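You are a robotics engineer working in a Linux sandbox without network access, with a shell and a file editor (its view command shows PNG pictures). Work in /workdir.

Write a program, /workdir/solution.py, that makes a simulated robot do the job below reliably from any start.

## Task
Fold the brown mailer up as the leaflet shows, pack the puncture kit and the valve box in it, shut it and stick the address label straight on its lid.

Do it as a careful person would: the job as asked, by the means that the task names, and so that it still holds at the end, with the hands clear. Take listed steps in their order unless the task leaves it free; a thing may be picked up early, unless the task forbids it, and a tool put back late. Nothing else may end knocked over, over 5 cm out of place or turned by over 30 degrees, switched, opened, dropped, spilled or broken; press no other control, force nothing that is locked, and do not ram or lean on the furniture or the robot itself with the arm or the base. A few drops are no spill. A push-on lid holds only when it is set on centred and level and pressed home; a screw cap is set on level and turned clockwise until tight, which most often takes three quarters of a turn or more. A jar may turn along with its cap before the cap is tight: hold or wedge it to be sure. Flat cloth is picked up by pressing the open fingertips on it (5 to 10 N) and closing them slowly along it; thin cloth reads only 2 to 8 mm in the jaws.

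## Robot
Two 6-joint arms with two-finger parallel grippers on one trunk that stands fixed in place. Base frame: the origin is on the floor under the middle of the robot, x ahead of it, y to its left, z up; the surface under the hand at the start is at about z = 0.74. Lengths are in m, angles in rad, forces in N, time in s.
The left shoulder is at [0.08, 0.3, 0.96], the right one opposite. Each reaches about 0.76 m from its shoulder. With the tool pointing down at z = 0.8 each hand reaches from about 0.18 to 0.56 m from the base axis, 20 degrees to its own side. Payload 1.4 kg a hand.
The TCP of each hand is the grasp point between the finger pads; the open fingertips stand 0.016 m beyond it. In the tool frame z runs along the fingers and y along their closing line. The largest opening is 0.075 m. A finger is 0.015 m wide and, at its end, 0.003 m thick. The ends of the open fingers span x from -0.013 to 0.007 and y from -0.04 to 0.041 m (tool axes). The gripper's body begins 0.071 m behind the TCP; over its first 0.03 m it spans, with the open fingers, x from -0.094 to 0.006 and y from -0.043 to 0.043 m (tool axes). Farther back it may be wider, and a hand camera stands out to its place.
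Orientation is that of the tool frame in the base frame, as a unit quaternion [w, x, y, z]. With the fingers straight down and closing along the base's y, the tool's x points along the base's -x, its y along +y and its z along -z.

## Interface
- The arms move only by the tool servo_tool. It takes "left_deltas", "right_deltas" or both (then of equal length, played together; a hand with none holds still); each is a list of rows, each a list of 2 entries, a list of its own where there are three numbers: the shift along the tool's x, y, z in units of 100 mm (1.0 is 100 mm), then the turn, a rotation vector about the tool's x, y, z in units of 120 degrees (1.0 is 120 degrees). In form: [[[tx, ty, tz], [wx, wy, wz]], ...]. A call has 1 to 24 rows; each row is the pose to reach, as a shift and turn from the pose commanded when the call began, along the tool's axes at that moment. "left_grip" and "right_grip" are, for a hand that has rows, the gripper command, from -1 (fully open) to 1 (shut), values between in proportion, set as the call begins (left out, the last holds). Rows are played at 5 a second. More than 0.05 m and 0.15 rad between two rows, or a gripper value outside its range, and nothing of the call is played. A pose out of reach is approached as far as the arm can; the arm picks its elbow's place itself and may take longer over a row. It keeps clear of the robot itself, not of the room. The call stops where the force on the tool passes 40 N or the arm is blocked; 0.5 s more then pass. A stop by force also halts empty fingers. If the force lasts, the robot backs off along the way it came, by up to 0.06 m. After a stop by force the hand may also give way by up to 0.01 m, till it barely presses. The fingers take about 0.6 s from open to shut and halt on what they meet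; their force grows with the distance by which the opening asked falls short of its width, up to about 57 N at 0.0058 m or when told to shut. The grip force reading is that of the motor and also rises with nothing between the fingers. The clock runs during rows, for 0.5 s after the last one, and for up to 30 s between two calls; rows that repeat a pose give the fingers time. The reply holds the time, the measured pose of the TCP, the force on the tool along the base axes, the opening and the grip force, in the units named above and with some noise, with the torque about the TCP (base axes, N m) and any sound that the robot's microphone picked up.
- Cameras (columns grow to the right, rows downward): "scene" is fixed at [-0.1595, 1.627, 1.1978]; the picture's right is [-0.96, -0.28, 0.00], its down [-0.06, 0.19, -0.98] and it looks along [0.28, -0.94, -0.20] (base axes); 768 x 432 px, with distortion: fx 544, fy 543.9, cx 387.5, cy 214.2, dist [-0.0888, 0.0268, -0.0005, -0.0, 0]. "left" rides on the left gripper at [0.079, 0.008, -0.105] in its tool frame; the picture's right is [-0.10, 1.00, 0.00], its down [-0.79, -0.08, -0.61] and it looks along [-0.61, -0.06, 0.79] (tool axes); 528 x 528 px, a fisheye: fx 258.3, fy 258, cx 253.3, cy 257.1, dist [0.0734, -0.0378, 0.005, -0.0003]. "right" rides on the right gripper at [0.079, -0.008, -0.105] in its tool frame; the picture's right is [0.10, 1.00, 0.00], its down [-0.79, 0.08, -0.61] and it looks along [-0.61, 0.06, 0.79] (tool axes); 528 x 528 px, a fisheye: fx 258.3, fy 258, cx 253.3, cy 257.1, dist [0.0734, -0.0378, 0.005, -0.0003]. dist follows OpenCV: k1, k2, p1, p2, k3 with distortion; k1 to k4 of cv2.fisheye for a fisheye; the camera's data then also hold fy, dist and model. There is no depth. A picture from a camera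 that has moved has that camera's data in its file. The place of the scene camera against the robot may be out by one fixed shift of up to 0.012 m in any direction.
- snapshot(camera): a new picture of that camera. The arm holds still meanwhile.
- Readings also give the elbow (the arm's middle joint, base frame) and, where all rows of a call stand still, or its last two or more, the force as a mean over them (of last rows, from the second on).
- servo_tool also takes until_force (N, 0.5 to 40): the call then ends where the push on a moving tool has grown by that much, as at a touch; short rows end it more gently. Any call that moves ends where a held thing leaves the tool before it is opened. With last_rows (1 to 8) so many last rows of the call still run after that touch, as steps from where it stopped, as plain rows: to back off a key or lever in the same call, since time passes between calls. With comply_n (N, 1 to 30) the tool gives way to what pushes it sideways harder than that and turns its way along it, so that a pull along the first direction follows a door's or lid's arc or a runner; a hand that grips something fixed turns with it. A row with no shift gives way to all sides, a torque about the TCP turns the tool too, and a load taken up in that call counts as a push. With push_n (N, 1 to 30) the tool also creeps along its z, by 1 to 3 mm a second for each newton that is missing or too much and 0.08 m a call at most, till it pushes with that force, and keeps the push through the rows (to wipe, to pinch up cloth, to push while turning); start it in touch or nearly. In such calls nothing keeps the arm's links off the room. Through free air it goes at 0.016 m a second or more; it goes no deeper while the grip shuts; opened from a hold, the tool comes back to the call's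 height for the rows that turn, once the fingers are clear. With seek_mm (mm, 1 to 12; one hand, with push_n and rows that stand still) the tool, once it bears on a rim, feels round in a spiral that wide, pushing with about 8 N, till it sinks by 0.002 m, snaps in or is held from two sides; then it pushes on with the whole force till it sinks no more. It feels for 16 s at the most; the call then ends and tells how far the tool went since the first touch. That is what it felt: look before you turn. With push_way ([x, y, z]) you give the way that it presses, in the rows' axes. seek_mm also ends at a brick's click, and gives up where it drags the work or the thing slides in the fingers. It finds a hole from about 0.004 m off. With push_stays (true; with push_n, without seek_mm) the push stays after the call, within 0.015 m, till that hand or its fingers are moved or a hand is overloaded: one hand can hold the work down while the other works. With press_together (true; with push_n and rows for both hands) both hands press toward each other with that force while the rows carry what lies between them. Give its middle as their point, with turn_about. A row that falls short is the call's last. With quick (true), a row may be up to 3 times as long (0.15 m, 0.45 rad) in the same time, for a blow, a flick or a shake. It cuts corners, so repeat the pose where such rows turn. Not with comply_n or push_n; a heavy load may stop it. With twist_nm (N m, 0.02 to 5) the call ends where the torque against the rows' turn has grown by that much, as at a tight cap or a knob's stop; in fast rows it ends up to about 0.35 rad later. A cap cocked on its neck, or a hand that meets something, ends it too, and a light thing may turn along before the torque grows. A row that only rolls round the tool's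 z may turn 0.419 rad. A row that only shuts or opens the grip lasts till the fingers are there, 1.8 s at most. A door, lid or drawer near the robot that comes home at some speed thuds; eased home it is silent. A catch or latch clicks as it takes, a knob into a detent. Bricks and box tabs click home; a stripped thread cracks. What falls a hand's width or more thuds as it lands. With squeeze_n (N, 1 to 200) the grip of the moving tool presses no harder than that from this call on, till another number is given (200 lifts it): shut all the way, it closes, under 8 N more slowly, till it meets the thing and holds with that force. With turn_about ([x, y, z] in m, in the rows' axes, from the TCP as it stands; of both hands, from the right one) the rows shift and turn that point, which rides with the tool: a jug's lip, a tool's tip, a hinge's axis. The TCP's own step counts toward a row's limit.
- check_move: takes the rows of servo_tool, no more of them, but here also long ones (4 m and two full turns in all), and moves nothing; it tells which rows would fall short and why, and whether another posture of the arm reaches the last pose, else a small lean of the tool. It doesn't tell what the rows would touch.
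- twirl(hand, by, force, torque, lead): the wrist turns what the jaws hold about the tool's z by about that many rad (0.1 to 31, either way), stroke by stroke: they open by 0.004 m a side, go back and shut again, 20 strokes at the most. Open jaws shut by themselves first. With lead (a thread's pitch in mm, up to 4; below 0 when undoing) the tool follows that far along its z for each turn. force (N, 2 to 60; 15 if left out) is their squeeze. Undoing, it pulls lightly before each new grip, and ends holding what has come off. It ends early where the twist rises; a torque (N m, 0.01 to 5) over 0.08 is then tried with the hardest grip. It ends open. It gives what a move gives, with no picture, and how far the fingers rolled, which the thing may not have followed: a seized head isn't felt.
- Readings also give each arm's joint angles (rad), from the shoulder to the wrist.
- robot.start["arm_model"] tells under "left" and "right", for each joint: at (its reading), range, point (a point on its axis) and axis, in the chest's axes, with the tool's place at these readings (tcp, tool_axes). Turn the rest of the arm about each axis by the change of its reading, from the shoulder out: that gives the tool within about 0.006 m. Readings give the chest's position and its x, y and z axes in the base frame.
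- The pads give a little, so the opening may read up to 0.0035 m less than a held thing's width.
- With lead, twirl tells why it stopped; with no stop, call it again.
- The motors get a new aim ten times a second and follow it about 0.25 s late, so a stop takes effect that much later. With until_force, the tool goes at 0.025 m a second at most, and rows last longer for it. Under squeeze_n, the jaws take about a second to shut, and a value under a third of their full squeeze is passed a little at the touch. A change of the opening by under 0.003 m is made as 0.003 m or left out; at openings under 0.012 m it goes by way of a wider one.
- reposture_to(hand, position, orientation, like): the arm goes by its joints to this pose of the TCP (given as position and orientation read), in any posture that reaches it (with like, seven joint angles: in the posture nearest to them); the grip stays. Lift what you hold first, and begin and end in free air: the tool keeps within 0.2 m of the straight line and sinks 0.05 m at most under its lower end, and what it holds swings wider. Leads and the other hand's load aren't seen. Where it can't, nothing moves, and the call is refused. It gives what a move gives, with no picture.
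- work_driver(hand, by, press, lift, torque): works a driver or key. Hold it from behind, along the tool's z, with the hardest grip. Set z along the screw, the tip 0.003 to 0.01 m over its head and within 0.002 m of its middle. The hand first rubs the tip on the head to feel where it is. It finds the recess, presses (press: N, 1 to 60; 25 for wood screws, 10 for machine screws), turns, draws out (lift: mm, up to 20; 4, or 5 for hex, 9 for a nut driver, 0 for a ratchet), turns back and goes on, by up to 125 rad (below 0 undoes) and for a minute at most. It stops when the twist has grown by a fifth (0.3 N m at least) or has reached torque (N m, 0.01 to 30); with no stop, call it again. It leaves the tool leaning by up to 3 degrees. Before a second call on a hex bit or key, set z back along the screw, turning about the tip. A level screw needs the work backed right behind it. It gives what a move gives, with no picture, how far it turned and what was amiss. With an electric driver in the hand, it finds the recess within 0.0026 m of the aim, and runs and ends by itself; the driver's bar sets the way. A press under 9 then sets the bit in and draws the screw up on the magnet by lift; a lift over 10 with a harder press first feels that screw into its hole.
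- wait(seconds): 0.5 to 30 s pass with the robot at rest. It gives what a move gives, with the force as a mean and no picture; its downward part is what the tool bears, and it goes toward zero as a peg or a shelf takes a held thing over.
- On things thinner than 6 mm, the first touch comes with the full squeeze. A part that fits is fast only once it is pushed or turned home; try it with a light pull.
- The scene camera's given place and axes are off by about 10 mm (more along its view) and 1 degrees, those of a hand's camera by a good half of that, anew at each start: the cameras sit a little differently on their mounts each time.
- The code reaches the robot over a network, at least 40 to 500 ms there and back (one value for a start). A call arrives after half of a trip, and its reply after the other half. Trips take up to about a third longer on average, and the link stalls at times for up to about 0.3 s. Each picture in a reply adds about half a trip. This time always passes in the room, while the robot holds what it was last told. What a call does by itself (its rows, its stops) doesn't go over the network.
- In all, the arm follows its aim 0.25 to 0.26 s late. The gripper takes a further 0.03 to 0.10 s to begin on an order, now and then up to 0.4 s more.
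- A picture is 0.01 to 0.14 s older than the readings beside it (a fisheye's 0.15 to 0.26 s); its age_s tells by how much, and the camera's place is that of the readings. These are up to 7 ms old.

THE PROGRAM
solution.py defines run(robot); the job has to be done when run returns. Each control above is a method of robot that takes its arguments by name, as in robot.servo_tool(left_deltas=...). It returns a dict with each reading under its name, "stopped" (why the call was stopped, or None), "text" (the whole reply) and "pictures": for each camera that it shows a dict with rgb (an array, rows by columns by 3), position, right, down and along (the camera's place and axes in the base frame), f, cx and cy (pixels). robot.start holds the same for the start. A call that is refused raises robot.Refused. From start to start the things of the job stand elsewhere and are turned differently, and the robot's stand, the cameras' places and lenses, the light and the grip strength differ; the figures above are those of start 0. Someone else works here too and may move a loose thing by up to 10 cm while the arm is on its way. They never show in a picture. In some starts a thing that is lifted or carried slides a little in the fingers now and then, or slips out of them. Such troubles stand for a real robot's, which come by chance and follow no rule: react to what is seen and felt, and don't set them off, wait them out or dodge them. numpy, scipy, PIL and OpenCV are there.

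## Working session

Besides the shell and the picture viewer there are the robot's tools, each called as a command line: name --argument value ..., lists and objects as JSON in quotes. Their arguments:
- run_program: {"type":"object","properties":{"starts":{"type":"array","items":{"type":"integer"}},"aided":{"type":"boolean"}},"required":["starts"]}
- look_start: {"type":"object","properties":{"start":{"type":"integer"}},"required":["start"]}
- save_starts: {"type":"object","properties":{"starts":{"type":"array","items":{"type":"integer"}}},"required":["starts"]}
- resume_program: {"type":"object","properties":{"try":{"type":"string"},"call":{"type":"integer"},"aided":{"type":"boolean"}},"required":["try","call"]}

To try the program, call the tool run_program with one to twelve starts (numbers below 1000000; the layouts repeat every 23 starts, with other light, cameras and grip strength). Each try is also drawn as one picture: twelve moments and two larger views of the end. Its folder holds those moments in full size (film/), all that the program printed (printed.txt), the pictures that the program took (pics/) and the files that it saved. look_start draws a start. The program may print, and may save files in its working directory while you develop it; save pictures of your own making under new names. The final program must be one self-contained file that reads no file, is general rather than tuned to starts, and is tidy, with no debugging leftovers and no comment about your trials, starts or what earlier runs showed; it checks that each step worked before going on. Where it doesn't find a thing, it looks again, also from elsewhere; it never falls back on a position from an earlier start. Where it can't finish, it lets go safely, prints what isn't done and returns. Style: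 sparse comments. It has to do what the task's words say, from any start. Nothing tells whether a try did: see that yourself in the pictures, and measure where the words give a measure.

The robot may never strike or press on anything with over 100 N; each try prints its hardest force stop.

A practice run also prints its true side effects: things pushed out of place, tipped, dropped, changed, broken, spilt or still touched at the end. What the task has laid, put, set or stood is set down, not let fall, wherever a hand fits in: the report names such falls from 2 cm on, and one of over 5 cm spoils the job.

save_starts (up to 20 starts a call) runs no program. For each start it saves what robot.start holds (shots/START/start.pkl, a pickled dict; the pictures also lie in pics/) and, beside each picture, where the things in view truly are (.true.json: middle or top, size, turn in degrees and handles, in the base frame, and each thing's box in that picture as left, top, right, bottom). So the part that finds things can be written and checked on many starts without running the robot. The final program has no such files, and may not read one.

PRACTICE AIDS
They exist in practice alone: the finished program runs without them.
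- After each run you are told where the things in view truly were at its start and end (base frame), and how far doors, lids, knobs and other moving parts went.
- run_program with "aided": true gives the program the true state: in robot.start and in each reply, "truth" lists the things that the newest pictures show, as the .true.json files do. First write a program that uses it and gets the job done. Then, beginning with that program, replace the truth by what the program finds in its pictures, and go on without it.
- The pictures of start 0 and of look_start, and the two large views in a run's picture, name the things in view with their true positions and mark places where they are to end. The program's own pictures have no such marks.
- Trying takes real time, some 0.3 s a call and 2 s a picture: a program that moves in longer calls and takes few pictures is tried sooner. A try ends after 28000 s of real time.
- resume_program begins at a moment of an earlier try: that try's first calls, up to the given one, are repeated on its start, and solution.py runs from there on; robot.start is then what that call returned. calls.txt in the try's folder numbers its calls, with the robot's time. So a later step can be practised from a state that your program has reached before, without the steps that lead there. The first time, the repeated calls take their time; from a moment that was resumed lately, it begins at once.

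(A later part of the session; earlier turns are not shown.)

```bash
cd /workdir/dev; cat p1_arm.py; cat p0_dev.py
```

```text
"""Fold the mailer, pack it, shut it and label it."""
from collections import namedtuple
from functools import partial
from heapq import heappop, heappush
from itertools import product

import cv2
import numpy as np
from scipy.ndimage import map_coordinates
from scipy.sparse import coo_matrix
from scipy.sparse.csgraph import dijkstra
from scipy.spatial.transform import Rotation

MM = 1e-3
TABLE = 0.74
HANDS = ("left", "right")
UP = np.array([0.0, 0.0, 1.0])
DOWN = np.diag([-1.0, 1.0, -1.0])
SLACK = np.zeros((2, 3))


class Snag(Exception):
    """A move didn't go as planned."""


class GiveUp(Exception):
    """The job can't be finished."""


def vec(*a):
    return np.array(a, float)


def norm(v):
    return np.linalg.norm(v, axis=-1)


def unit(v):
    return v / np.maximum(norm(v), 1e-12)[..., None]


def about(k, angle):
    """Rotation matrices about axis k, for one angle or an array of them."""
    i, j = (k + 1) % 3, (k + 2) % 3
    R = np.zeros(np.shape(angle) + (3, 3))
    R[..., k, k] = 1
    R[..., i, i] = R[..., j, j] = np.cos(angle)
    R[..., j, i] = np.sin(angle)
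    R[..., i, j] = -R[..., j, i]
    return R


rx, ry, rz = (partial(about, k) for k in range(3))


def apply(R, v):
    return (R @ v[..., None])[..., 0]


def rot(w):
    return cv2.Rodrigues(np.asarray(w, float))[0]


def rotvec(R):
    return Rotation.from_matrix(R).as_rotvec()


rad, deg = np.radians, np.degrees


def wrench(force, at=(0, 0, 0)):
    """A force, and its torque about the point from which at is measured."""
    return np.array([force, np.cross(at, force)], float)


def tool(heading=0.0, pitch=0.0, lean=0.0):
    """Fingers down, the gripper's bulge toward heading; pitch swings the fingertips that way, lean to its left."""
    return rz(rad(heading)) @ rx(rad(lean)) @ ry(-rad(pitch)) @ DOWN


# ---------------------------------------------------------------- arms

UPPER, FORE, BEND, WRIST = 0.264, 0.25224, 0.24017, 0.0739
TIP = vec(0, 0, 0.016)
HAND = vec(0.044, 0, 0.1666) + TIP
LOW = vec(-2.58, -1.535, 0.035, -1.535, 0.035, -2.059)
HIGH = vec(3.02, 2.059, 3.054, 1.535, 3.106, 2.059)
STIFFNESS = vec(80, 80, 80, 14, 20, 10)
# The give beyond the motors, which the readings don't show.
FLEX = vec(1.3, 1.3, 2, 13, 15, 10) * 1e-3
FRICTION = vec(4.2, 12, 10, 6.5, 5.5, 6) * 1e-3
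# Per arm: joint offsets, sag, backlash, camera shift, camera turn.
CAL_MEAN = np.r_[np.zeros(6), FLEX, 3e-3, 1e-3, 1e-3, 3e-3, 2e-3, 7e-3, np.zeros(6)]
CAL_SD = np.r_[[0.03] * 6, 1e-5, 1e-3, 2e-3, 8e-3, 0.01, 6e-3, [2e-3] * 5, 3e-3, [3.5e-3] * 3, [7e-3] * 3]


def foot(side):
    return vec(0.06, 0.3 * side, 0.96)


def chain(side, q):
    """A point on each joint's axis, the axes, and the tool's orientation; side is 1 (left) or -1 (right)."""
    Z = rz(-side * q[..., 0])
    shoulder = foot(side) + 0.02 * Z[..., 0]
    elbow = shoulder + UPPER * (Z @ ry(q[..., 1]))[..., 2]
    knuckle = elbow + FORE * (Z @ ry(q[..., 1] + q[..., 2] - BEND))[..., 2]
    A = Z @ ry(q[..., 1] + q[..., 2] + q[..., 3])
    wrist = knuckle + WRIST * A[..., 2]
    R = A @ rx(-side * (q[..., 4] - np.pi / 2)) @ rz(-side * q[..., 5])
    points = np.stack([shoulder - 0.02 * Z[..., 0], shoulder, elbow, knuckle, wrist, wrist], -2)
    return points, np.stack([-side * Z[..., 2], Z[..., 1], Z[..., 1], Z[..., 1], -side * A[..., 0], -side * R[..., 2]], -2), R


def forward(side, q):
    """Fingertip pose for joint angles q."""
    points, _, R = chain(side, q)
    return points[..., 5, :] + R @ HAND, R


def inverse(side, tip, R):
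    """Joint angles for a fingertip pose; the elbow is left straight where it is out of reach."""
    w = tip - R @ HAND - foot(side)
    heading = np.arctan2(w[..., 1], w[..., 0])
    B = rz(-heading) @ R
    c = np.arctan2(B[..., 0, 2], B[..., 2, 2]) % (2 * np.pi)
    C = ry(-c) @ B
    r, z = norm(w[..., :2]) - 0.02 - WRIST * np.sin(c), w[..., 2] - WRIST * np.cos(c)
    e = np.arccos(np.clip((r * r + z * z - UPPER ** 2 - FORE ** 2) / (2 * UPPER * FORE), -1, 1))
    a = np.arctan2(r, z) - np.arctan2(FORE * np.sin(e), UPPER + FORE * np.cos(e))
    return np.stack([-side * heading, a, e + BEND, c - a - e - BEND,
                     np.pi / 2 - side * np.arctan2(-C[..., 1, 2], C[..., 2, 2]),
                     -side * np.arctan2(-C[..., 0, 1], C[..., 0, 0])], -1)


def leeway(q):
    """How far the joints are from their stops and the elbow from straight, in rad."""
    return np.minimum(np.minimum(q - LOW, HIGH - q).min(-1), (q[..., 2] - BEND) / 4 - 0.02)


def joint_axes(side, q):
    return chain(side, q)[:2]


def jacobian(side, q, point):
    points, axes = joint_axes(side, q)
    return np.cross(axes, point - points).T


def joint_loads(side, q, push):
    points, axes, R = chain(side, q)
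    lever = (points[..., 5, :] + R @ HAND)[..., None, :] - points
    return (axes * (np.cross(lever, push[..., :1, :]) + push[..., 1:, :])).sum(-1)


def gravity_torque(side, q):
    points, axes = joint_axes(side, q)
    tip, R = forward(side, q)
    centres = [(points[k] + points[k + 1]) / 2 for k in (1, 2, 3)] + [points[4], tip + R @ vec(-0.044, 0, -0.126)]
    torque = np.zeros(6)
    for k, (mass, centre) in enumerate(zip((1.47, 0.98, 0.47, 0.4, 0.8), centres)):
        torque[:k + 2] += 9.81 * mass * np.cross(axes, centre - points)[:k + 2, 2]
    return torque


class Arm:
    def __init__(self, name, start):
        self.name, self.side = name, 1 if name == "left" else -1
        self.cal = CAL_MEAN.copy()
        self.way = np.zeros(6)
        self.bias = np.zeros(6)
        self.lead = np.zeros(6)
        self.push, self.load = SLACK, np.zeros(6)
        self.grip, self.adrift = -1.0, False
        model, picture = start["arm_model"][name], start["pictures"][name]
        R = Rotation.from_matrix(np.array(model["tool_axes"]).T).as_matrix()
        tip = np.array(model["tcp"]) + vec(0, 0, 0.96) + R @ TIP
        self.command = tip, R
        self.q = inverse(self.side, tip, R)
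        self.aim = self.command
        view = View(picture)
        self.mount = R.T @ (view.p - tip), R.T @ view.R
        self.read(start)

    def read(self, reply):
        q = np.array(reply[self.name + "_joint angles"])[[0, 1, 3, 4, 5, 6]]
        tip, R = forward(self.side, q)
        tcp = tip - R @ TIP
        J = jacobian(self.side, q, tcp)
        q = q + J.T @ np.linalg.solve(J @ J.T + 0.02 * np.eye(3), np.array(reply[self.name + "_position"]) - tcp)
        step = q - self.q
        self.way = np.clip(self.way + np.where(np.abs(step) > 0.0015, step / 0.005, 0), -1, 1)
        self.q = q
        self.gap = reply[self.name + "_finger_gap"]
        self.force = np.array(reply[self.name + "_force"])

    def slack(self, q, way, cal=None):
        """True joint angles less those read."""
        cal = self.cal if cal is None else cal
        return cal[:6] - cal[6:12] * gravity_torque(self.side, q) - cal[12:18] * way

    @property
    def pose(self):
        return forward(self.side, self.q + self.slack(self.q, self.way) - FLEX * self.load)

    @property
    def tip(self):
        return self.pose[0]

    def reaches(self, tip, R, margin=0.1):
        return leeway(inverse(self.side, tip, R)) > margin

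    def joints_for(self, tip, R):
        q = inverse(self.side, tip, R)
        if leeway(q) < -0.019:
            raise Snag(f"the {self.name} hand can't reach {np.round(tip, 3)}")
        return q - self.slack(q, 0)

    def commands(self, poses, pushes):
        """Commanded poses that make the soft, sticky joints follow the given true poses."""
        wanted = [self.joints_for(*self.aim)] + [self.joints_for(*pose) for pose in poses]
        out = []
        for k, (pose, push) in enumerate(zip(poses, pushes), 1):
            self.lead = np.clip(self.lead + (wanted[k] - wanted[k - 1]) / 0.001, -1, 1)
            self.load = joint_loads(self.side, wanted[k], push)
            q = wanted[k] + self.lead * (0.9 * FRICTION + self.cal[12:18]) + self.bias + self.load * (1 / STIFFNESS + FLEX)
            out.append(np.clip(q, LOW + 0.004, HIGH - 0.004))
        self.aim, self.push = poses[-1], pushes[-1]
        return [forward(self.side, q) for q in out]

    def rows(self, commands):
        tip0, R0 = self.command
        tcp0 = tip0 - R0 @ TIP
        return [[list(R0.T @ (tip - R @ TIP - tcp0) / 0.1), list(rotvec(R0.T @ R) / rad(120))] for tip, R in commands]

    def shortfall(self, way):
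        """The further force along way that would bring the fingertip to its aim."""
        give = ((jacobian(self.side, self.q, self.aim[0]).T @ way) ** 2 / STIFFNESS).sum()
        return (self.aim[0] - self.tip) @ way / give

    def miss(self):
        """Joint angles still to go to the aim."""
        return self.joints_for(*self.aim) + self.cal[12:18] * self.way - self.q


def resample(tracks, speed, rest=1):
    """Equal-length tracks of (tip, R, push) waypoints, cut into rows that ease in and out."""
    spans = np.full(len(tracks[0]) - 1, 1e-3)
    for track in tracks:
        for k, (a, b) in enumerate(zip(track, track[1:])):
            spans[k] = max(spans[k], norm(b[0] - a[0]) / (speed / 5), norm(rotvec(a[1].T @ b[1])) / min(speed + 0.03, 0.11),
                           norm(b[2] - a[2]) @ vec(0.4, 5))
    marks = np.r_[0, np.cumsum(spans)]
    ramp = min(speed / 0.03, marks[-1] ** 0.5)
    count = int(np.ceil(marks[-1] + ramp))
    pace = np.minimum(1, np.minimum(np.arange(count) + 1, count - np.arange(count)) / (ramp + 1))
    along = np.r_[np.cumsum(pace) / pace.sum() * marks[-1], [marks[-1]] * rest]
    out = []
    for track in tracks:
        rows = []
        for s in along:
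            k = min(np.searchsorted(marks, s, side="right") - 1, len(spans) - 1)
            t, a, b = (s - marks[k]) / spans[k], track[k], track[k + 1]
            rows.append((a[0] + t * (b[0] - a[0]), a[1] @ rot(t * rotvec(a[1].T @ b[1])), a[2] + t * (b[2] - a[2])))
        out.append(rows)
    return out


class Body:
    """Both arms, moved in true fingertip poses."""

    def __init__(self, robot):
        self.robot = robot
        self.left, self.right = self.arms = [Arm(name, robot.start) for name in HANDS]
        self.reply, self.clicks = robot.start, 0

    def take(self, reply):
        for arm in self.arms:
            arm.read(reply)
        self.reply = reply
        self.clicks += "click" in reply["text"]

    def play(self, paths, speed=0.12, grips=None, rest=1, **options):
        """paths: arm -> waypoints (tip, R[, push]); a push is the wrench that the fingertip is to exert."""
        arms = list(paths)
        tracks = [[(*arm.aim, arm.push)] + [(w[0], w[1], w[2] if len(w) > 2 else SLACK) for w in paths[arm]]
                  for arm in arms]
        commands = {arm: arm.commands([r[:2] for r in rows], [r[2] for r in rows])
                    for arm, rows in zip(arms, resample(tracks, speed, rest))}
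        for arm, grip in (grips or {}).items():
            arm.grip = float(np.clip(grip, -1, 1))
        return self.send(commands, **options)

    def send(self, commands, **options):
        count = len(next(iter(commands.values())))
        for part in np.array_split(np.arange(count), -(-count // 24)):
            call = dict(options)
            for arm, poses in commands.items():
                call[arm.name + "_deltas"] = arm.rows([poses[k] for k in part])
                call[arm.name + "_grip"] = arm.grip
                arm.command = poses[part[-1]]
            self.take(self.robot.servo_tool(**call))
            trace(self, list(commands))  # DEV
            if self.reply["stopped"] or "out of reach" in self.reply["text"]:
                for arm in self.arms if self.reply["stopped"] else commands:
                    self.lost(arm)
                if "left the tool" in self.reply["text"]: log("   slip ignored"); return  # DEV
                raise Snag(self.reply["stopped"] or "out of reach")

    def lost(self, arm):
        """After a call that was cut short, take the command to lie where the arm is."""
        arm.command = forward(arm.side, arm.q)
        arm.push, arm.load, arm.lead = SLACK, np.zeros(6), np.zeros(6)
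        arm.aim, arm.adrift = arm.pose, arm.adrift or not self.reply["stopped"]

    def resync(self, arm):
        """In free air: make the robot's commanded pose the one that is reckoned with here."""
        tip, R = arm.command = forward(arm.side, arm.q)
        self.take(self.robot.reposture_to(hand=arm.name, position=list(tip - R @ TIP), like=self.reply[arm.name + "_joint angles"],
                                          orientation=list(np.roll(Rotation.from_matrix(R).as_quat(), 1))))
        arm.aim, arm.bias, arm.adrift = arm.pose, np.zeros(6), False

    def move(self, arm, tip, R=None, push=(0, 0, 0), grip=None, **options):
        R = arm.aim[1] if R is None else R
        return self.play({arm: [(tip, R, wrench(push))]}, grips=None if grip is None else {arm: grip}, **options)

    def shift(self, arm, by, **options):
        return self.move(arm, arm.aim[0] + by, **options)

    def settle(self, *arms, within=2.5 * MM, tries=2):
        """In free air: nudge each joint on through its friction till the fingertip is at its aim."""
        for _ in range(tries):
            commands = {}
            for arm in arms:
                if norm(arm.tip - arm.aim[0]) < within:
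                    continue
                miss = arm.miss()
                moving = np.abs(miss) > 0.0012
                onward = moving & (np.sign(miss) == np.sign(arm.lead))
                arm.bias = np.clip(arm.bias + np.where(onward, 0.8, 0.4 * moving) * miss, -0.012, 0.012)
                arm.lead = np.where(moving, np.sign(miss), arm.lead)
                commands[arm] = arm.commands([arm.aim], [arm.push]) * 2
            if not commands:
                break
            self.send(commands)

    def rebase(self, arm, cal):
        """A new calibration; the aim is renamed so that the arm stays put."""
        q = arm.joints_for(*arm.aim)
        arm.cal = cal
        arm.aim = forward(arm.side, q + arm.slack(q, 0))


# DEV-ONLY helpers
import pickle, time
np.set_printoptions(precision=1, suppress=True, linewidth=220)
LOG = open("log.txt", "w")
REC = []
TRUTH = {}
CALLS = [0]
def log(*a): print(*a, file=LOG, flush=True)
def trace(body, arms):
    r = body.reply
    sh = E.shape if "E" in globals() else None
    for arm in arms:
        p, R = arm.pose
        RM = rz(E.x[2])
        log(CALLS[0], arm.name[0], RM.T @ (p - [E.x[0], E.x[1], TABLE]) * 1e3, "e", RM.T @ (p - arm.aim[0]) * 1e3, "F", np.round(RM.T @ arm.force), "g %.1f/%.0f" % (arm.gap * 1e3, r[arm.name + "_grasp_force"]), ("w" + str(deg(RM.T @ rotvec(R @ arm.aim[1].T)))) if norm(rotvec(R @ arm.aim[1].T)) > 0.025 else "", angles(r) if arm is arms[-1] else "")
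        REC.append((CALLS[0], arm.name, inverse(arm.side, *arm.command), arm.q.copy(), arm.way.copy(), arm.lead.copy(), arm.push.copy(), arm.force.copy()))
    extra = [l for l in r["text"].split("\n") if not l.startswith(("time_s", "left_", "right_", "chest", "left joints", "stops so far", "right joints", "head pan"))]
    if extra or r["stopped"]: log("   !!", r["stopped"], extra)
TNAME = {"front wall": "front", "back wall": "back", "lid": "lid", "tuck flap": "tuck"}
for s_, e_ in (("right", "_r"), ("left", "_l")):
    for a_, b_ in (("front ear", "front_ear"), ("back ear", "back_ear"), ("outer wall", "outer"), ("wall top", "top"), ("inner wall", "inner"), ("lid wing", "wing")): TNAME[s_ + " " + a_] = b_ + e_
LASTT = {}
def angles(r):
    out = []
    for t in r.get("truth") or []:
        if t["name"][13:] in TNAME:
            k, v = TNAME[t["name"][13:]], round(t["now"])
            if abs(LASTT.get(k, 0) - v) >= 1: out.append(f"{k}={v}"); LASTT[k] = v
        elif t["name"] in ("brown mailer", "puncture kit", "valve box", "address label"):
            v = (round(t["centre"][0] * 1e3), round(t["centre"][1] * 1e3), round(t["centre"][2] * 1e3), round(t["yaw"]), t["tilt"])
            if LASTT.get(t["name"]) != v: out.append(f"{t['name'].split()[-1]}={v}"); LASTT[t["name"]] = v
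    return " ".join(out)
class Spy:
    def __init__(s, robot):
        s.robot = robot; s.start = robot.start; s.Refused = robot.Refused; s.note(robot.start)
    def note(s, r):
        for t in r.get("truth") or []: TRUTH[TNAME.get(t["name"][13:], t["name"]) if t["name"].startswith("brown") else t["name"]] = t
    def __getattr__(s, name):
        def call(**kw):
            r = getattr(s.robot, name)(**kw); CALLS[0] += 1; s.note(r)
            if name == "snapshot":
                log(CALLS[0], "snap", kw["camera"], angles(r))
            return r
        return call
def true_pose():
    t = TRUTH["brown mailer"]; return vec(t["centre"][0], t["centre"][1], rad(t["yaw"]))
```

```bash
cd /workdir/dev; cat p2_eyes.py; cat p3_room.py
```

```text
# ---------------------------------------------------------------- cameras

class View:
    """A hand camera's picture, with its fisheye model and pose."""

    def __init__(self, picture):
        self.p = np.array(picture["position"], float)
        self.R = Rotation.from_matrix(np.array([picture[k] for k in ("right", "down", "along")]).T).as_matrix()
        self.f, self.c = vec(picture["f"], picture["fy"]), vec(picture["cx"], picture["cy"])
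        self.k = np.array(picture["dist"], float)
        self.rgb = cv2.GaussianBlur(np.asarray(picture["rgb"], np.float32), (0, 0), 0.7)
        self.light = self.rgb.mean(2)
        self.brown = self.rgb[..., 0] - self.rgb[..., 2]

    def stretch(self, angle):
        s = angle * angle
        return 1 + s * (self.k[0] + s * (self.k[1] + s * (self.k[2] + s * self.k[3])))

    def project(self, points):
        X = (points - self.p) @ self.R
        r = np.maximum(np.hypot(X[..., 0], X[..., 1]), 1e-12)
        angle = np.minimum(np.arctan2(r, X[..., 2]), 1.7)
        return X[..., :2] * (angle * self.stretch(angle) / r)[..., None] * self.f + self.c

    def rays(self, pixels):
        m = (pixels - self.c) / self.f
        d = np.maximum(norm(m), 1e-9)
        angle = d
        for _ in range(6):
            angle = d / self.stretch(angle)
        return np.concatenate([m * (np.sin(angle) / d)[..., None], np.cos(angle)[..., None]], -1) @ self.R.T

    def on_level(self, pixels, z):
        d = self.rays(pixels)
        return self.p + d * ((z - self.p[2]) / np.minimum(d[..., 2], -1e-3))[..., None]

    def inside(self, pixels):
        size = vec(*self.light.shape[::-1])
        return (norm((pixels - self.c) / self.f) < 1.13) & np.all((pixels > 2) & (pixels < size - 3), -1)

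    def sample(self, image, pixels):
        return map_coordinates(image, [pixels[..., 1], pixels[..., 0]], order=1)


# ---------------------------------------------------------------- the mailer's shape

CARD = 3.0


def blank_panels():
    """name: (parent, point on the crease, its axis, outline), in mm on the flat blank."""
    def both(half):
        return half + [(-x, y) for x, y in half[::-1]]

    panels = {
        "base": (None, None, None, both([(83.2, -61.5), (83.2, 61.5)])),
        "front": ("base", (0, -61.5), (-1, 0), both([(12, -116.5), (80, -116.5), (80, -61.5)])),
        "back": ("base", (0, 61.5), (1, 0), both([(80, 61.5), (80, 116.5)])),
        "lid": ("back", (0, 116.5), (1, 0), both([(72.5, 116.5), (72.5, 236.2)])),
        "tuck": ("lid", (0, 236.2), (1, 0), both([(68, 236.2), (68, 266), (62.3, 278.4), (50, 283.8)])),
    }
    ear = [(80, 64), (136.7, 64), (136.7, 100.5), (111, 112.8), (80, 114.8)]
    sides = {
        "front_ear": ("front", 80, [(x, -y) for x, y in ear[::-1]]),
        "back_ear": ("back", 80, ear),
        "outer": ("base", 83.2, [(83.2, -61.5), (138.3, -61.5), (138.3, 61.5), (83.2, 61.5)]),
        "top": ("outer", 138.3, [(138.3, -59.5), (145.1, -59.2), (145.1, 59.2), (138.3, 59.5)]),
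        "inner": ("top", 145.1, [(145.1, -59.2), (198.6, -56.5), (198.6, 56.5), (145.1, 59.2)]),
        "wing": ("lid", 72, [(72, 120), (82, 124), (94, 132.3), (106.8, 149), (117.8, 170), (118, 213), (72, 229.3)]),
    }
    for s, end in ((1, "_r"), (-1, "_l")):
        for name, (parent, x, outline) in sides.items():
            panels[name + end] = (parent + end * (parent in sides), (s * x, 0), (0, -s),
                                  [(s * x, y) for x, y in outline[::s]])
    return panels


PANELS = blank_panels()
NAMES = list(PANELS)
INDEX = {name: k for k, name in enumerate(NAMES)}
STATE = 2 + len(NAMES)
PARENT = [INDEX.get(PANELS[name][0]) for name in NAMES]
OUTLINES = [np.array(PANELS[name][3]) * MM for name in NAMES]
MOVES_WITH = np.eye(len(NAMES), dtype=bool)
for _k, _parent in enumerate(PARENT[1:], 1):
    MOVES_WITH[_k] |= MOVES_WITH[_parent]
SLOTS = [vec(x, y, 0) * MM for x in (-77.6, 77.6) for y in (-31.5, 31.5)]


def edge_samples():
    panel, points, outward = [], [], []
    for k, outline in enumerate(OUTLINES):
        for a, b in zip(outline, np.roll(outline, -1, 0)):
            notch = NAMES[k] == "front" and abs(a[0] + b[0]) < MM and abs(a[0]) < 20 * MM
            count = 0 if notch else int(norm(b - a) / (5 * MM))
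            for t in (np.arange(count) + 0.5) / max(count, 1):
                panel.append(k)
                points.append([*(a + t * (b - a)), 0])
                outward.append(unit(vec(b[1] - a[1], a[0] - b[0], 0)))
    return np.array(panel), np.array(points), np.array(outward)


EDGE_PANEL, EDGE_POINT, EDGE_OUT = edge_samples()


class Shape:
    """The mailer at state (x, y, yaw, crease angles[, tilt about the back crease]): a pose for the mid-plane of each panel."""

    def __init__(self, state):
        self.state = state
        self.R, self.t = [rz(state[2])], [vec(state[0], state[1], TABLE + CARD / 2 * MM)]
        self.pivot, self.axis = [self.t[0]], [UP]
        if len(state) > STATE:
            hinge, flat = vec(*PANELS["back"][1], 0) * MM, self.R[0]
            self.R[0] = flat @ rx(-state[STATE])
            self.t[0] = self.t[0] + (flat - self.R[0]) @ hinge
        for k, name in enumerate(NAMES[1:], 1):
            R, t = self.R[PARENT[k]], self.t[PARENT[k]]
            point, axis = vec(*PANELS[name][1], 0) * MM, vec(*PANELS[name][2], 0)
            turned = R @ rot(axis * state[2 + k])
            self.R.append(turned)
            self.t.append(t + R @ point - turned @ point)
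            self.pivot.append(t + R @ point)
            self.axis.append(R @ axis)
        self.R, self.t, self.pivot, self.axis = map(np.array, (self.R, self.t, self.pivot, self.axis))

    def at(self, name, x, y, z=0.0):
        return self.t[INDEX[name]] + self.R[INDEX[name]] @ vec(x, y, z) * MM

    def first_hit(self, origin, rays):
        """Distance to, and number of, the first panel on each ray (-1 for none)."""
        best, which = np.full(len(rays), np.inf), np.full(len(rays), -1)
        for k, outline in enumerate(OUTLINES):
            o, d = (origin - self.t[k]) @ self.R[k], rays @ self.R[k]
            reach = -o[2] / np.where(np.abs(d[:, 2]) < 1e-9, 1e-9, d[:, 2])
            hit = o[:2] + reach[:, None] * d[:, :2]
            along = np.roll(outline, -1, 0) - outline
            normal = np.c_[along[:, 1], -along[:, 0]]
            ok = (reach > 0) & (reach < best) & np.all(hit @ normal.T <= (outline * normal).sum(1) + 1e-12, 1)
            best[ok], which[ok] = reach[ok], k
        return best, which

    def edges(self, view):
        """Visible edge points: sample numbers, places, pixels, outward image normals, and the panel behind."""
        R = self.R[EDGE_PANEL]
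        points = np.einsum("nij,nj->ni", R, EDGE_POINT) + self.t[EDGE_PANEL]
        out, up = np.einsum("nij,nj->ni", R, EDGE_OUT), R[:, :, 2]
        sight = unit(points - view.p)
        across = unit(np.cross(np.cross(out, up), sight))
        across *= np.where((across * out).sum(1) < 0, -1, 1)[:, None]
        reach, _ = self.first_hit(view.p, sight)
        seen = reach > norm(points - view.p) - 4 * MM
        points = points + up * np.sign((across * up).sum(1))[:, None] * CARD / 2 * MM
        pixels = view.project(points)
        along = view.project(points + np.cross(out, up) * MM) - pixels
        normal = unit(np.c_[along[:, 1], -along[:, 0]])
        normal *= np.sign(((view.project(points + across * MM) - pixels) * normal).sum(1))[:, None]
        k = np.flatnonzero(seen & view.inside(pixels) & (norm(along) > 0.2))
        behind = self.first_hit(view.p, view.rays(pixels[k] + 2 * normal[k]))[1]
        further = self.first_hit(view.p, view.rays(pixels[k] + 7 * normal[k]))[1]
        return k, points[k], pixels[k], normal[k], np.where(behind < 0, further, behind)

    def motion(self, points, panels):
        """How points on the given panels move with the state."""
        swing = np.cross(self.axis[None], points[:, None] - self.pivot[None]) * MOVES_WITH[panels][..., None]
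        return np.concatenate([np.broadcast_to(np.eye(3)[:2], (len(points), 2, 3)), swing], 1)


# ---------------------------------------------------------------- estimating

CAL = len(CAL_MEAN)
PLAY_SD = vec(1.5, 1.5, 1.5, 2.5, 2.5, 4) * 1e-3


def peak(score, steps):
    """Sub-step place and height of each row's maximum."""
    rows, k = np.arange(len(score)), np.clip(score.argmax(1), 1, score.shape[1] - 2)
    a, b, c = score[rows, k - 1], score[rows, k], score[rows, k + 1]
    return steps[k] + (steps[1] - steps[0]) * np.clip((a - c) / np.minimum(2 * (a - 2 * b + c), -1e-6), -1, 1), b


class Eyes:
    """One Gaussian belief over the mailer's state and both arms' calibration, refined by every picture."""

    def __init__(self, body):
        self.body = body
        self.x = np.r_[np.zeros(STATE), CAL_MEAN, CAL_MEAN]
        self.P = np.diag(np.r_[np.full(STATE, 1e-4), CAL_SD, CAL_SD] ** 2)

    rocked = False

    @property
    def shape(self):
        return Shape(np.r_[self.x[:STATE], self.x[2 + INDEX["back"]]] if self.rocked else self.x[:STATE])

    def cal_slice(self, arm):
        start = STATE + CAL * (arm.side < 0)
        return slice(start, start + CAL)

    def doubt(self, k, sd, value=None):
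        self.P[k, :] = self.P[:, k] = 0
        self.P[k, k] = sd ** 2
        if value is not None:
            self.x[k] = value

    def expect(self, sd=8, **angles):
        for name, angle in angles.items():
            self.doubt(2 + INDEX[name], rad(sd), None if angle is None else rad(angle))

    def moved(self, shift=3 * MM, turn=2, pose=(None,) * 3):
        for k, sd in enumerate((shift, shift, rad(turn))):
            self.doubt(k, sd, pose[k])

    def angle(self, name):
        return deg(self.x[2 + INDEX[name]])

    def view(self, arm, picture=None):
        view = View(picture or self.body.robot.snapshot(camera=arm.name)["pictures"][arm.name])
        R = view.R @ arm.mount[1].T
        view.arm, view.way, view.gap, view.load = arm, arm.way.copy(), arm.gap, arm.load
        view.q = inverse(arm.side, view.p - R @ arm.mount[0], R)
        view.p, view.R = self.camera(view, arm.cal, np.zeros(6))
        return view

    def camera(self, view, cal, play):
        arm = view.arm
        tip, R = forward(arm.side, view.q + arm.slack(view.q, view.way, cal) - FLEX * view.load + play)
        return tip + R @ (arm.mount[0] + cal[18:21]), R @ rot(cal[21:24]) @ arm.mount[1]

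    def camera_motion(self, view):
        """How the camera shifts and turns with the calibration and with the joints' play."""
        points, axes = joint_axes(view.arm.side, view.q)
        joints = np.c_[np.cross(axes, view.p - points), axes].T
        R, none = view.R @ view.arm.mount[1].T, np.zeros((3, 3))
        sag = gravity_torque(view.arm.side, view.q)
        return np.hstack([joints, -joints * sag, -joints * view.way, np.vstack([R, none]), np.vstack([none, R])]), joints

    def outline_matches(self, view, shape, reach):
        """Points of the outline against the background, and the pixels where the picture has them."""
        k, points, pixels, normal, behind = shape.edges(view)
        free = behind < 0
        k, points, pixels, normal = k[free], points[free], pixels[free], normal[free]
        steps = np.arange(-reach - 3, reach + 3.1, 0.5)
        line = pixels[:, None] + normal[:, None] * steps[None, :, None]
        brown, light = view.sample(view.brown, line), view.sample(view.light, line)
        tint = brown / (light + 8)
        card = (tint[:, :-12] > 0.3) & (light[:, :-12] > 45) & (tint[:, 12:] < 0.6 * tint[:, :-12])
        score = np.where(card & (light[:, 12:] > 0.45 * light[:, :-12]), brown[:, 4:-8] - brown[:, 8:-4], 0)
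        offset, height = peak(score * np.exp(-0.5 * (steps[6:-6] / (1.5 * reach)) ** 2), steps[6:-6])
        ok = height > 8
        return EDGE_PANEL[k][ok], points[ok], normal[ok], (pixels + normal * offset[:, None])[ok]

    def fit(self, views, reaches=(12, 8, 5, 3, 3)):
        """Refine the belief so that the model's edges lie on those in the views."""
        n = len(self.x)
        prior = np.r_[self.x, np.zeros(6 * len(views))]
        info = np.diag(np.r_[np.zeros(n), np.tile(PLAY_SD ** -2, len(views))])
        info[:n, :n] = np.linalg.inv(self.P)
        x = prior.copy()

        def place(i, view):
            view.p, view.R = self.camera(view, x[self.cal_slice(view.arm)], x[n + 6 * i:n + 6 * i + 6])

        for reach in reaches:
            shape, found = Shape(x[:STATE]), []
            for i, view in enumerate(views):
                place(i, view)
                panels, points, normal, target = self.outline_matches(view, shape, reach)
                found.append((panels, np.einsum("nji,nj->ni", shape.R[panels], points - shape.t[panels]), normal, target))
            for _ in range(3):
                shape, H, g, errors = Shape(x[:STATE]), info.copy(), info @ (x - prior), []
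                for i, (view, (panels, local, normal, target)) in enumerate(zip(views, found)):
                    place(i, view)
                    points = np.einsum("nij,nj->ni", shape.R[panels], local) + shape.t[panels]
                    error = ((view.project(points) - target) * normal).sum(1)
                    slope = np.stack([((view.project(points + d) - target) * normal).sum(1) - error
                                      for d in np.eye(3) * 1e-5], 1) / 1e-5
                    by_camera = -np.c_[slope, np.cross(points - view.p, slope)]
                    by_cal, by_play = self.camera_motion(view)
                    J = np.zeros((len(points), len(x)))
                    J[:, :STATE] = np.einsum("nkj,nj->nk", shape.motion(points, panels), slope)
                    J[:, self.cal_slice(view.arm)] = by_camera @ by_cal
                    J[:, n + 6 * i:n + 6 * i + 6] = by_camera @ by_play
                    scale = np.hypot(reach / 5, 0.4 * MM * norm(slope))
                    weight = 1 / (1 + (error / scale) ** 2) / (2 * scale) ** 2
                    H += J.T @ (J * weight[:, None])
                    g += J.T @ (weight * error)
                    errors.append(error / scale)
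                x -= np.linalg.solve(H, g)
        for i, view in enumerate(views):
            place(i, view)
        self.x, self.P = x[:n], np.linalg.inv(H)[:n, :n]
        for arm in self.body.arms:
            self.body.rebase(arm, self.x[self.cal_slice(arm)].copy())
        return int((np.abs(np.concatenate(errors)) < 1.5).sum())


# ---------------------------------------------------------------- keeping clear

# Balls (x, y, z, radius) in mm from the fingertip, in the tool's axes.
FINGER_BALLS = vec((0, 2, -4, 4), (0, 3, -15, 6), (-10, 3, -22, 6), (-2, 6, -32, 8), (-20, 5, -36, 7), (-4, 10, -50, 10),
                   (-22, 9, -52, 9), (-40, 6, -50, 8), (-6, 13, -72, 13), (-30, 13, -72, 13), (-55, 10, -70, 11),
                   (-72, 8, -72, 9), (-87, 6, -76, 7))
BODY_BALLS = vec(*[(x, y, -102, 16) for x in (-79, -56, -32, -9) for y in (-28, 0, 28)],
                 (0, 0, -141, 11), (30, 0, -139, 13), (60, 0, -137, 14), (91, 0, -135, 22),
                 (-44, 0, -135, 29), (-44, 0, -160, 29), (-44, 0, -185, 29))
RADII = np.r_[FINGER_BALLS[:, 3], FINGER_BALLS[:, 3], BODY_BALLS[:, 3], 31, 31, 30, 40, [38] * 5, 50, 30, 20] * MM
FINGERS = 2 * len(FINGER_BALLS)
LINK = np.arange(len(RADII)) >= FINGERS + len(BODY_BALLS) - 4
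# The robot keeps its own links farther apart than it does its hands.
KEEP_OFF = np.r_[0.009 * LINK[:-3], 0.02, 0.025, 0.03]
WIDE = 0.075


def hand_balls(tip, R, gap):
    finger = FINGER_BALLS[:, :3] * MM
    local = np.vstack([finger, finger * vec(1, -1, 1), BODY_BALLS[:, :3] * MM])
    local = local + np.multiply.outer(gap, np.outer(np.repeat([0.5, -0.5, 0], [len(finger)] * 2 + [len(BODY_BALLS)]), (0, 1, 0)))
    return tip[..., None, :] + local @ np.swapaxes(R, -1, -2)


def balls(side, q, gap):
    """Centres of the balls that cover a hand and its forearm."""
    points, axes, R = chain(side, q)
    shoulder, elbow, knuckle, wrist = (points[..., k, None, :] for k in (1, 2, 3, 4))
    motor = wrist + side * axes[..., 4, None, :] * vec([0.04], [0.068]) + 0.1 * (knuckle - wrist)
    bow = np.cross(axes[..., 2, None, :], elbow - knuckle) * vec(0, 0.03, 0.06, 0.06, 0.06, 0.04, 0)[:, None]
    return np.concatenate([hand_balls(points[..., 5, :] + R @ HAND, R, gap), motor, (wrist + knuckle) / 2,
                           knuckle + (elbow - knuckle) * np.linspace(0, 1, 7)[:, None] + bow,
                           elbow + (shoulder - elbow) * vec([0.25], [0.5])], -2)


class Block:
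    """An upright box."""

    def __init__(self, x, y, yaw, size, floor=TABLE):
        self.centre, self.yaw, self.half = vec(x, y, floor + size[2] / 2), yaw, vec(*size) / 2

    def distance(self, points):
        return norm(np.maximum(np.abs((points - self.centre) @ rz(self.yaw)) - self.half, 0))

    def outline(self):
        steps = np.linspace(-1, 1, 7)
        edge = np.array([(x, y, 0) for x in steps for y in steps if max(abs(x), abs(y)) == 1])
        return self.centre + (edge * self.half) @ rz(-self.yaw)


SHELF = Block(0, 0, 0, (0.3, 0.84, 0.063), 0.83)
SHELF_MARGIN = 0.02


def beyond_outline(k, points):
    along = unit(np.roll(OUTLINES[k], -1, 0) - OUTLINES[k])
    normal = np.c_[along[:, 1], -along[:, 0]]
    return (points @ normal.T - (OUTLINES[k] * normal).sum(1)).max(-1)


def card_distance(shape, points, without=()):
    best = np.full(points.shape[:-1], np.inf)
    for k, name in enumerate(NAMES):
        if name not in without:
            local = (points - shape.t[k]) @ shape.R[k]
            best = np.minimum(best, np.hypot(np.maximum(beyond_outline(k, local[..., :2]), 0), local[..., 2]))
    return best - CARD / 2 * MM


def apart(a, b):
    """Least room between two arms' balls; b may hold several poses."""
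    pad = RADII + KEEP_OFF
    b = b.reshape(-1, 3)
    squares = (a * a).sum(-1)[..., None] + (b * b).sum(-1) - 2 * a @ b.T
    return (np.sqrt(np.maximum(squares, 0)) - pad[:, None] - np.resize(pad, len(b))).min((-1, -2))


class Room:
    """What the arms must stay clear of, and ways round it."""

    def __init__(self, body, eyes):
        self.body, self.eyes = body, eyes
        self.blocks = {}
        self.table = vec((0.2, -0.45), (0.75, 0.5))

    def on_table(self, points):
        """How far the points are inside the part of the table that is known to be clear."""
        return np.minimum(points[..., :2] - self.table[0], self.table[1] - points[..., :2]).min(-1)

    def other(self, arm):
        return self.body.arms[arm.side > 0]

    def standing(self, arm):
        return balls(arm.side, np.array([inverse(arm.side, *pose) for pose in (arm.aim, arm.command)]), arm.gap)

    def free(self, centres, without=()):
        """Room between the balls and everything but the mailer, the other arm and, for fingers, the table."""
        room = SHELF.distance(centres) - SHELF_MARGIN
        room[..., FINGERS:] = np.minimum(room, centres[..., 2] - TABLE)[..., FINGERS:]
        room[..., 0] = np.minimum(room[..., 0], self.on_table(centres[..., 0, :]) + 0.02 + 10 * np.maximum(centres[..., 0, 2] - TABLE - 8 * MM, 0))
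        for name, block in self.blocks.items():
            if name not in without:
                room = np.minimum(room, block.distance(centres))
        return (room - RADII).min(-1)

    def clearance(self, arm, q, gap, without=()):
        centres = balls(arm.side, q, gap)
        near = np.minimum(card_distance(self.eyes.shape, centres, without), centres[..., 2] - TABLE) - RADII
        return np.minimum.reduce([near.min(-1), self.free(centres, without), apart(centres, self.standing(self.other(arm)))])

    def home(self, arm):
        return vec(0.27, 0.34 * arm.side, 0.97), DOWN

    def route(self, arm, goal, gap, without=(), margin=0.018):
        """Joint angles along a short way to the goal that keeps clear; it may be tight only near its ends."""
        side, poses = arm.side, [arm.aim, goal, self.home(arm)]
        for (tip, R), length in product(poses[:2], (0.03, 0.07, 0.13, 0.22)):
            back = unit((foot(side) - tip) * vec(1, 1, 0))
            for way in (UP, -R[:, 2], unit(UP + back), unit(UP - self.eyes.shape.R[0][:, 1])):
                poses.append((tip + length * way, R))
            poses.append((tip + length * UP + 0.3 * length * back, tool(deg(np.arctan2(-back[1], -back[0])), 25)))
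        nodes = np.array([inverse(side, *pose) for pose in poses])
        nodes = np.vstack([nodes[:2], nodes[2:][leeway(nodes[2:]) > 0.03]])
        ends = balls(side, nodes[:2], gap)
        tight = self.clearance(arm, nodes[:2], gap, without) - 1.5 * MM
        marks = balls(side, nodes, gap)[:, [0, FINGERS - 1, FINGERS + 15, -12]]
        lengths = norm(marks[:, None] - marks[None]).max(-1) + 0.02 * norm(nodes[:, None] - nodes[None])

        def steps(i, j):
            return nodes[i] + np.linspace(0, 1, int(lengths[i, j] / 0.008) + 2)[1:, None] * (nodes[j] - nodes[i])

        def lack(i, j):
            q = steps(i, j)
            gone = norm(balls(side, q, gap)[:, None, :FINGERS] - ends[None, :, :FINGERS]).max(-1)
            needed = np.minimum(margin, (tight + 0.12 * gone).min(1))
            return max(0, (needed - self.clearance(arm, q, gap, without)).max())

        queue, reached = [(0, 0, False, [0])], set()
        while True:
            _, cost, checked, way = heappop(queue)
            if way[-1] in reached:
                continue
            if not checked and len(way) > 1:
                cost += 100 * lack(*way[-2:])
                heappush(queue, (cost + lengths[way[-1], 1], cost, True, way))
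                continue
            if way[-1] == 1:
                log("   route", way, "cost %.2f" % cost, "tight", tight * 1e3)  # DEV
                return np.vstack([steps(i, j) for i, j in zip(way, way[1:])])
            reached.add(way[-1])
            for j in set(range(len(nodes))) - reached:
                onward = cost + lengths[way[-1], j] + 0.02
                heappush(queue, (onward + lengths[j, 1], onward, False, way + [j]))

    def go(self, arm, tip, R, gap=None, without=(), speed=0.14):
        """Take the hand to a pose through free air, opening it to gap on the way."""
        gap = arm.gap if gap is None else gap
        way = self.route(arm, (tip, R), gap, without)
        self.body.play({arm: list(zip(*forward(arm.side, way)))}, speed, {arm: 1 - 2 * gap / WIDE})
```

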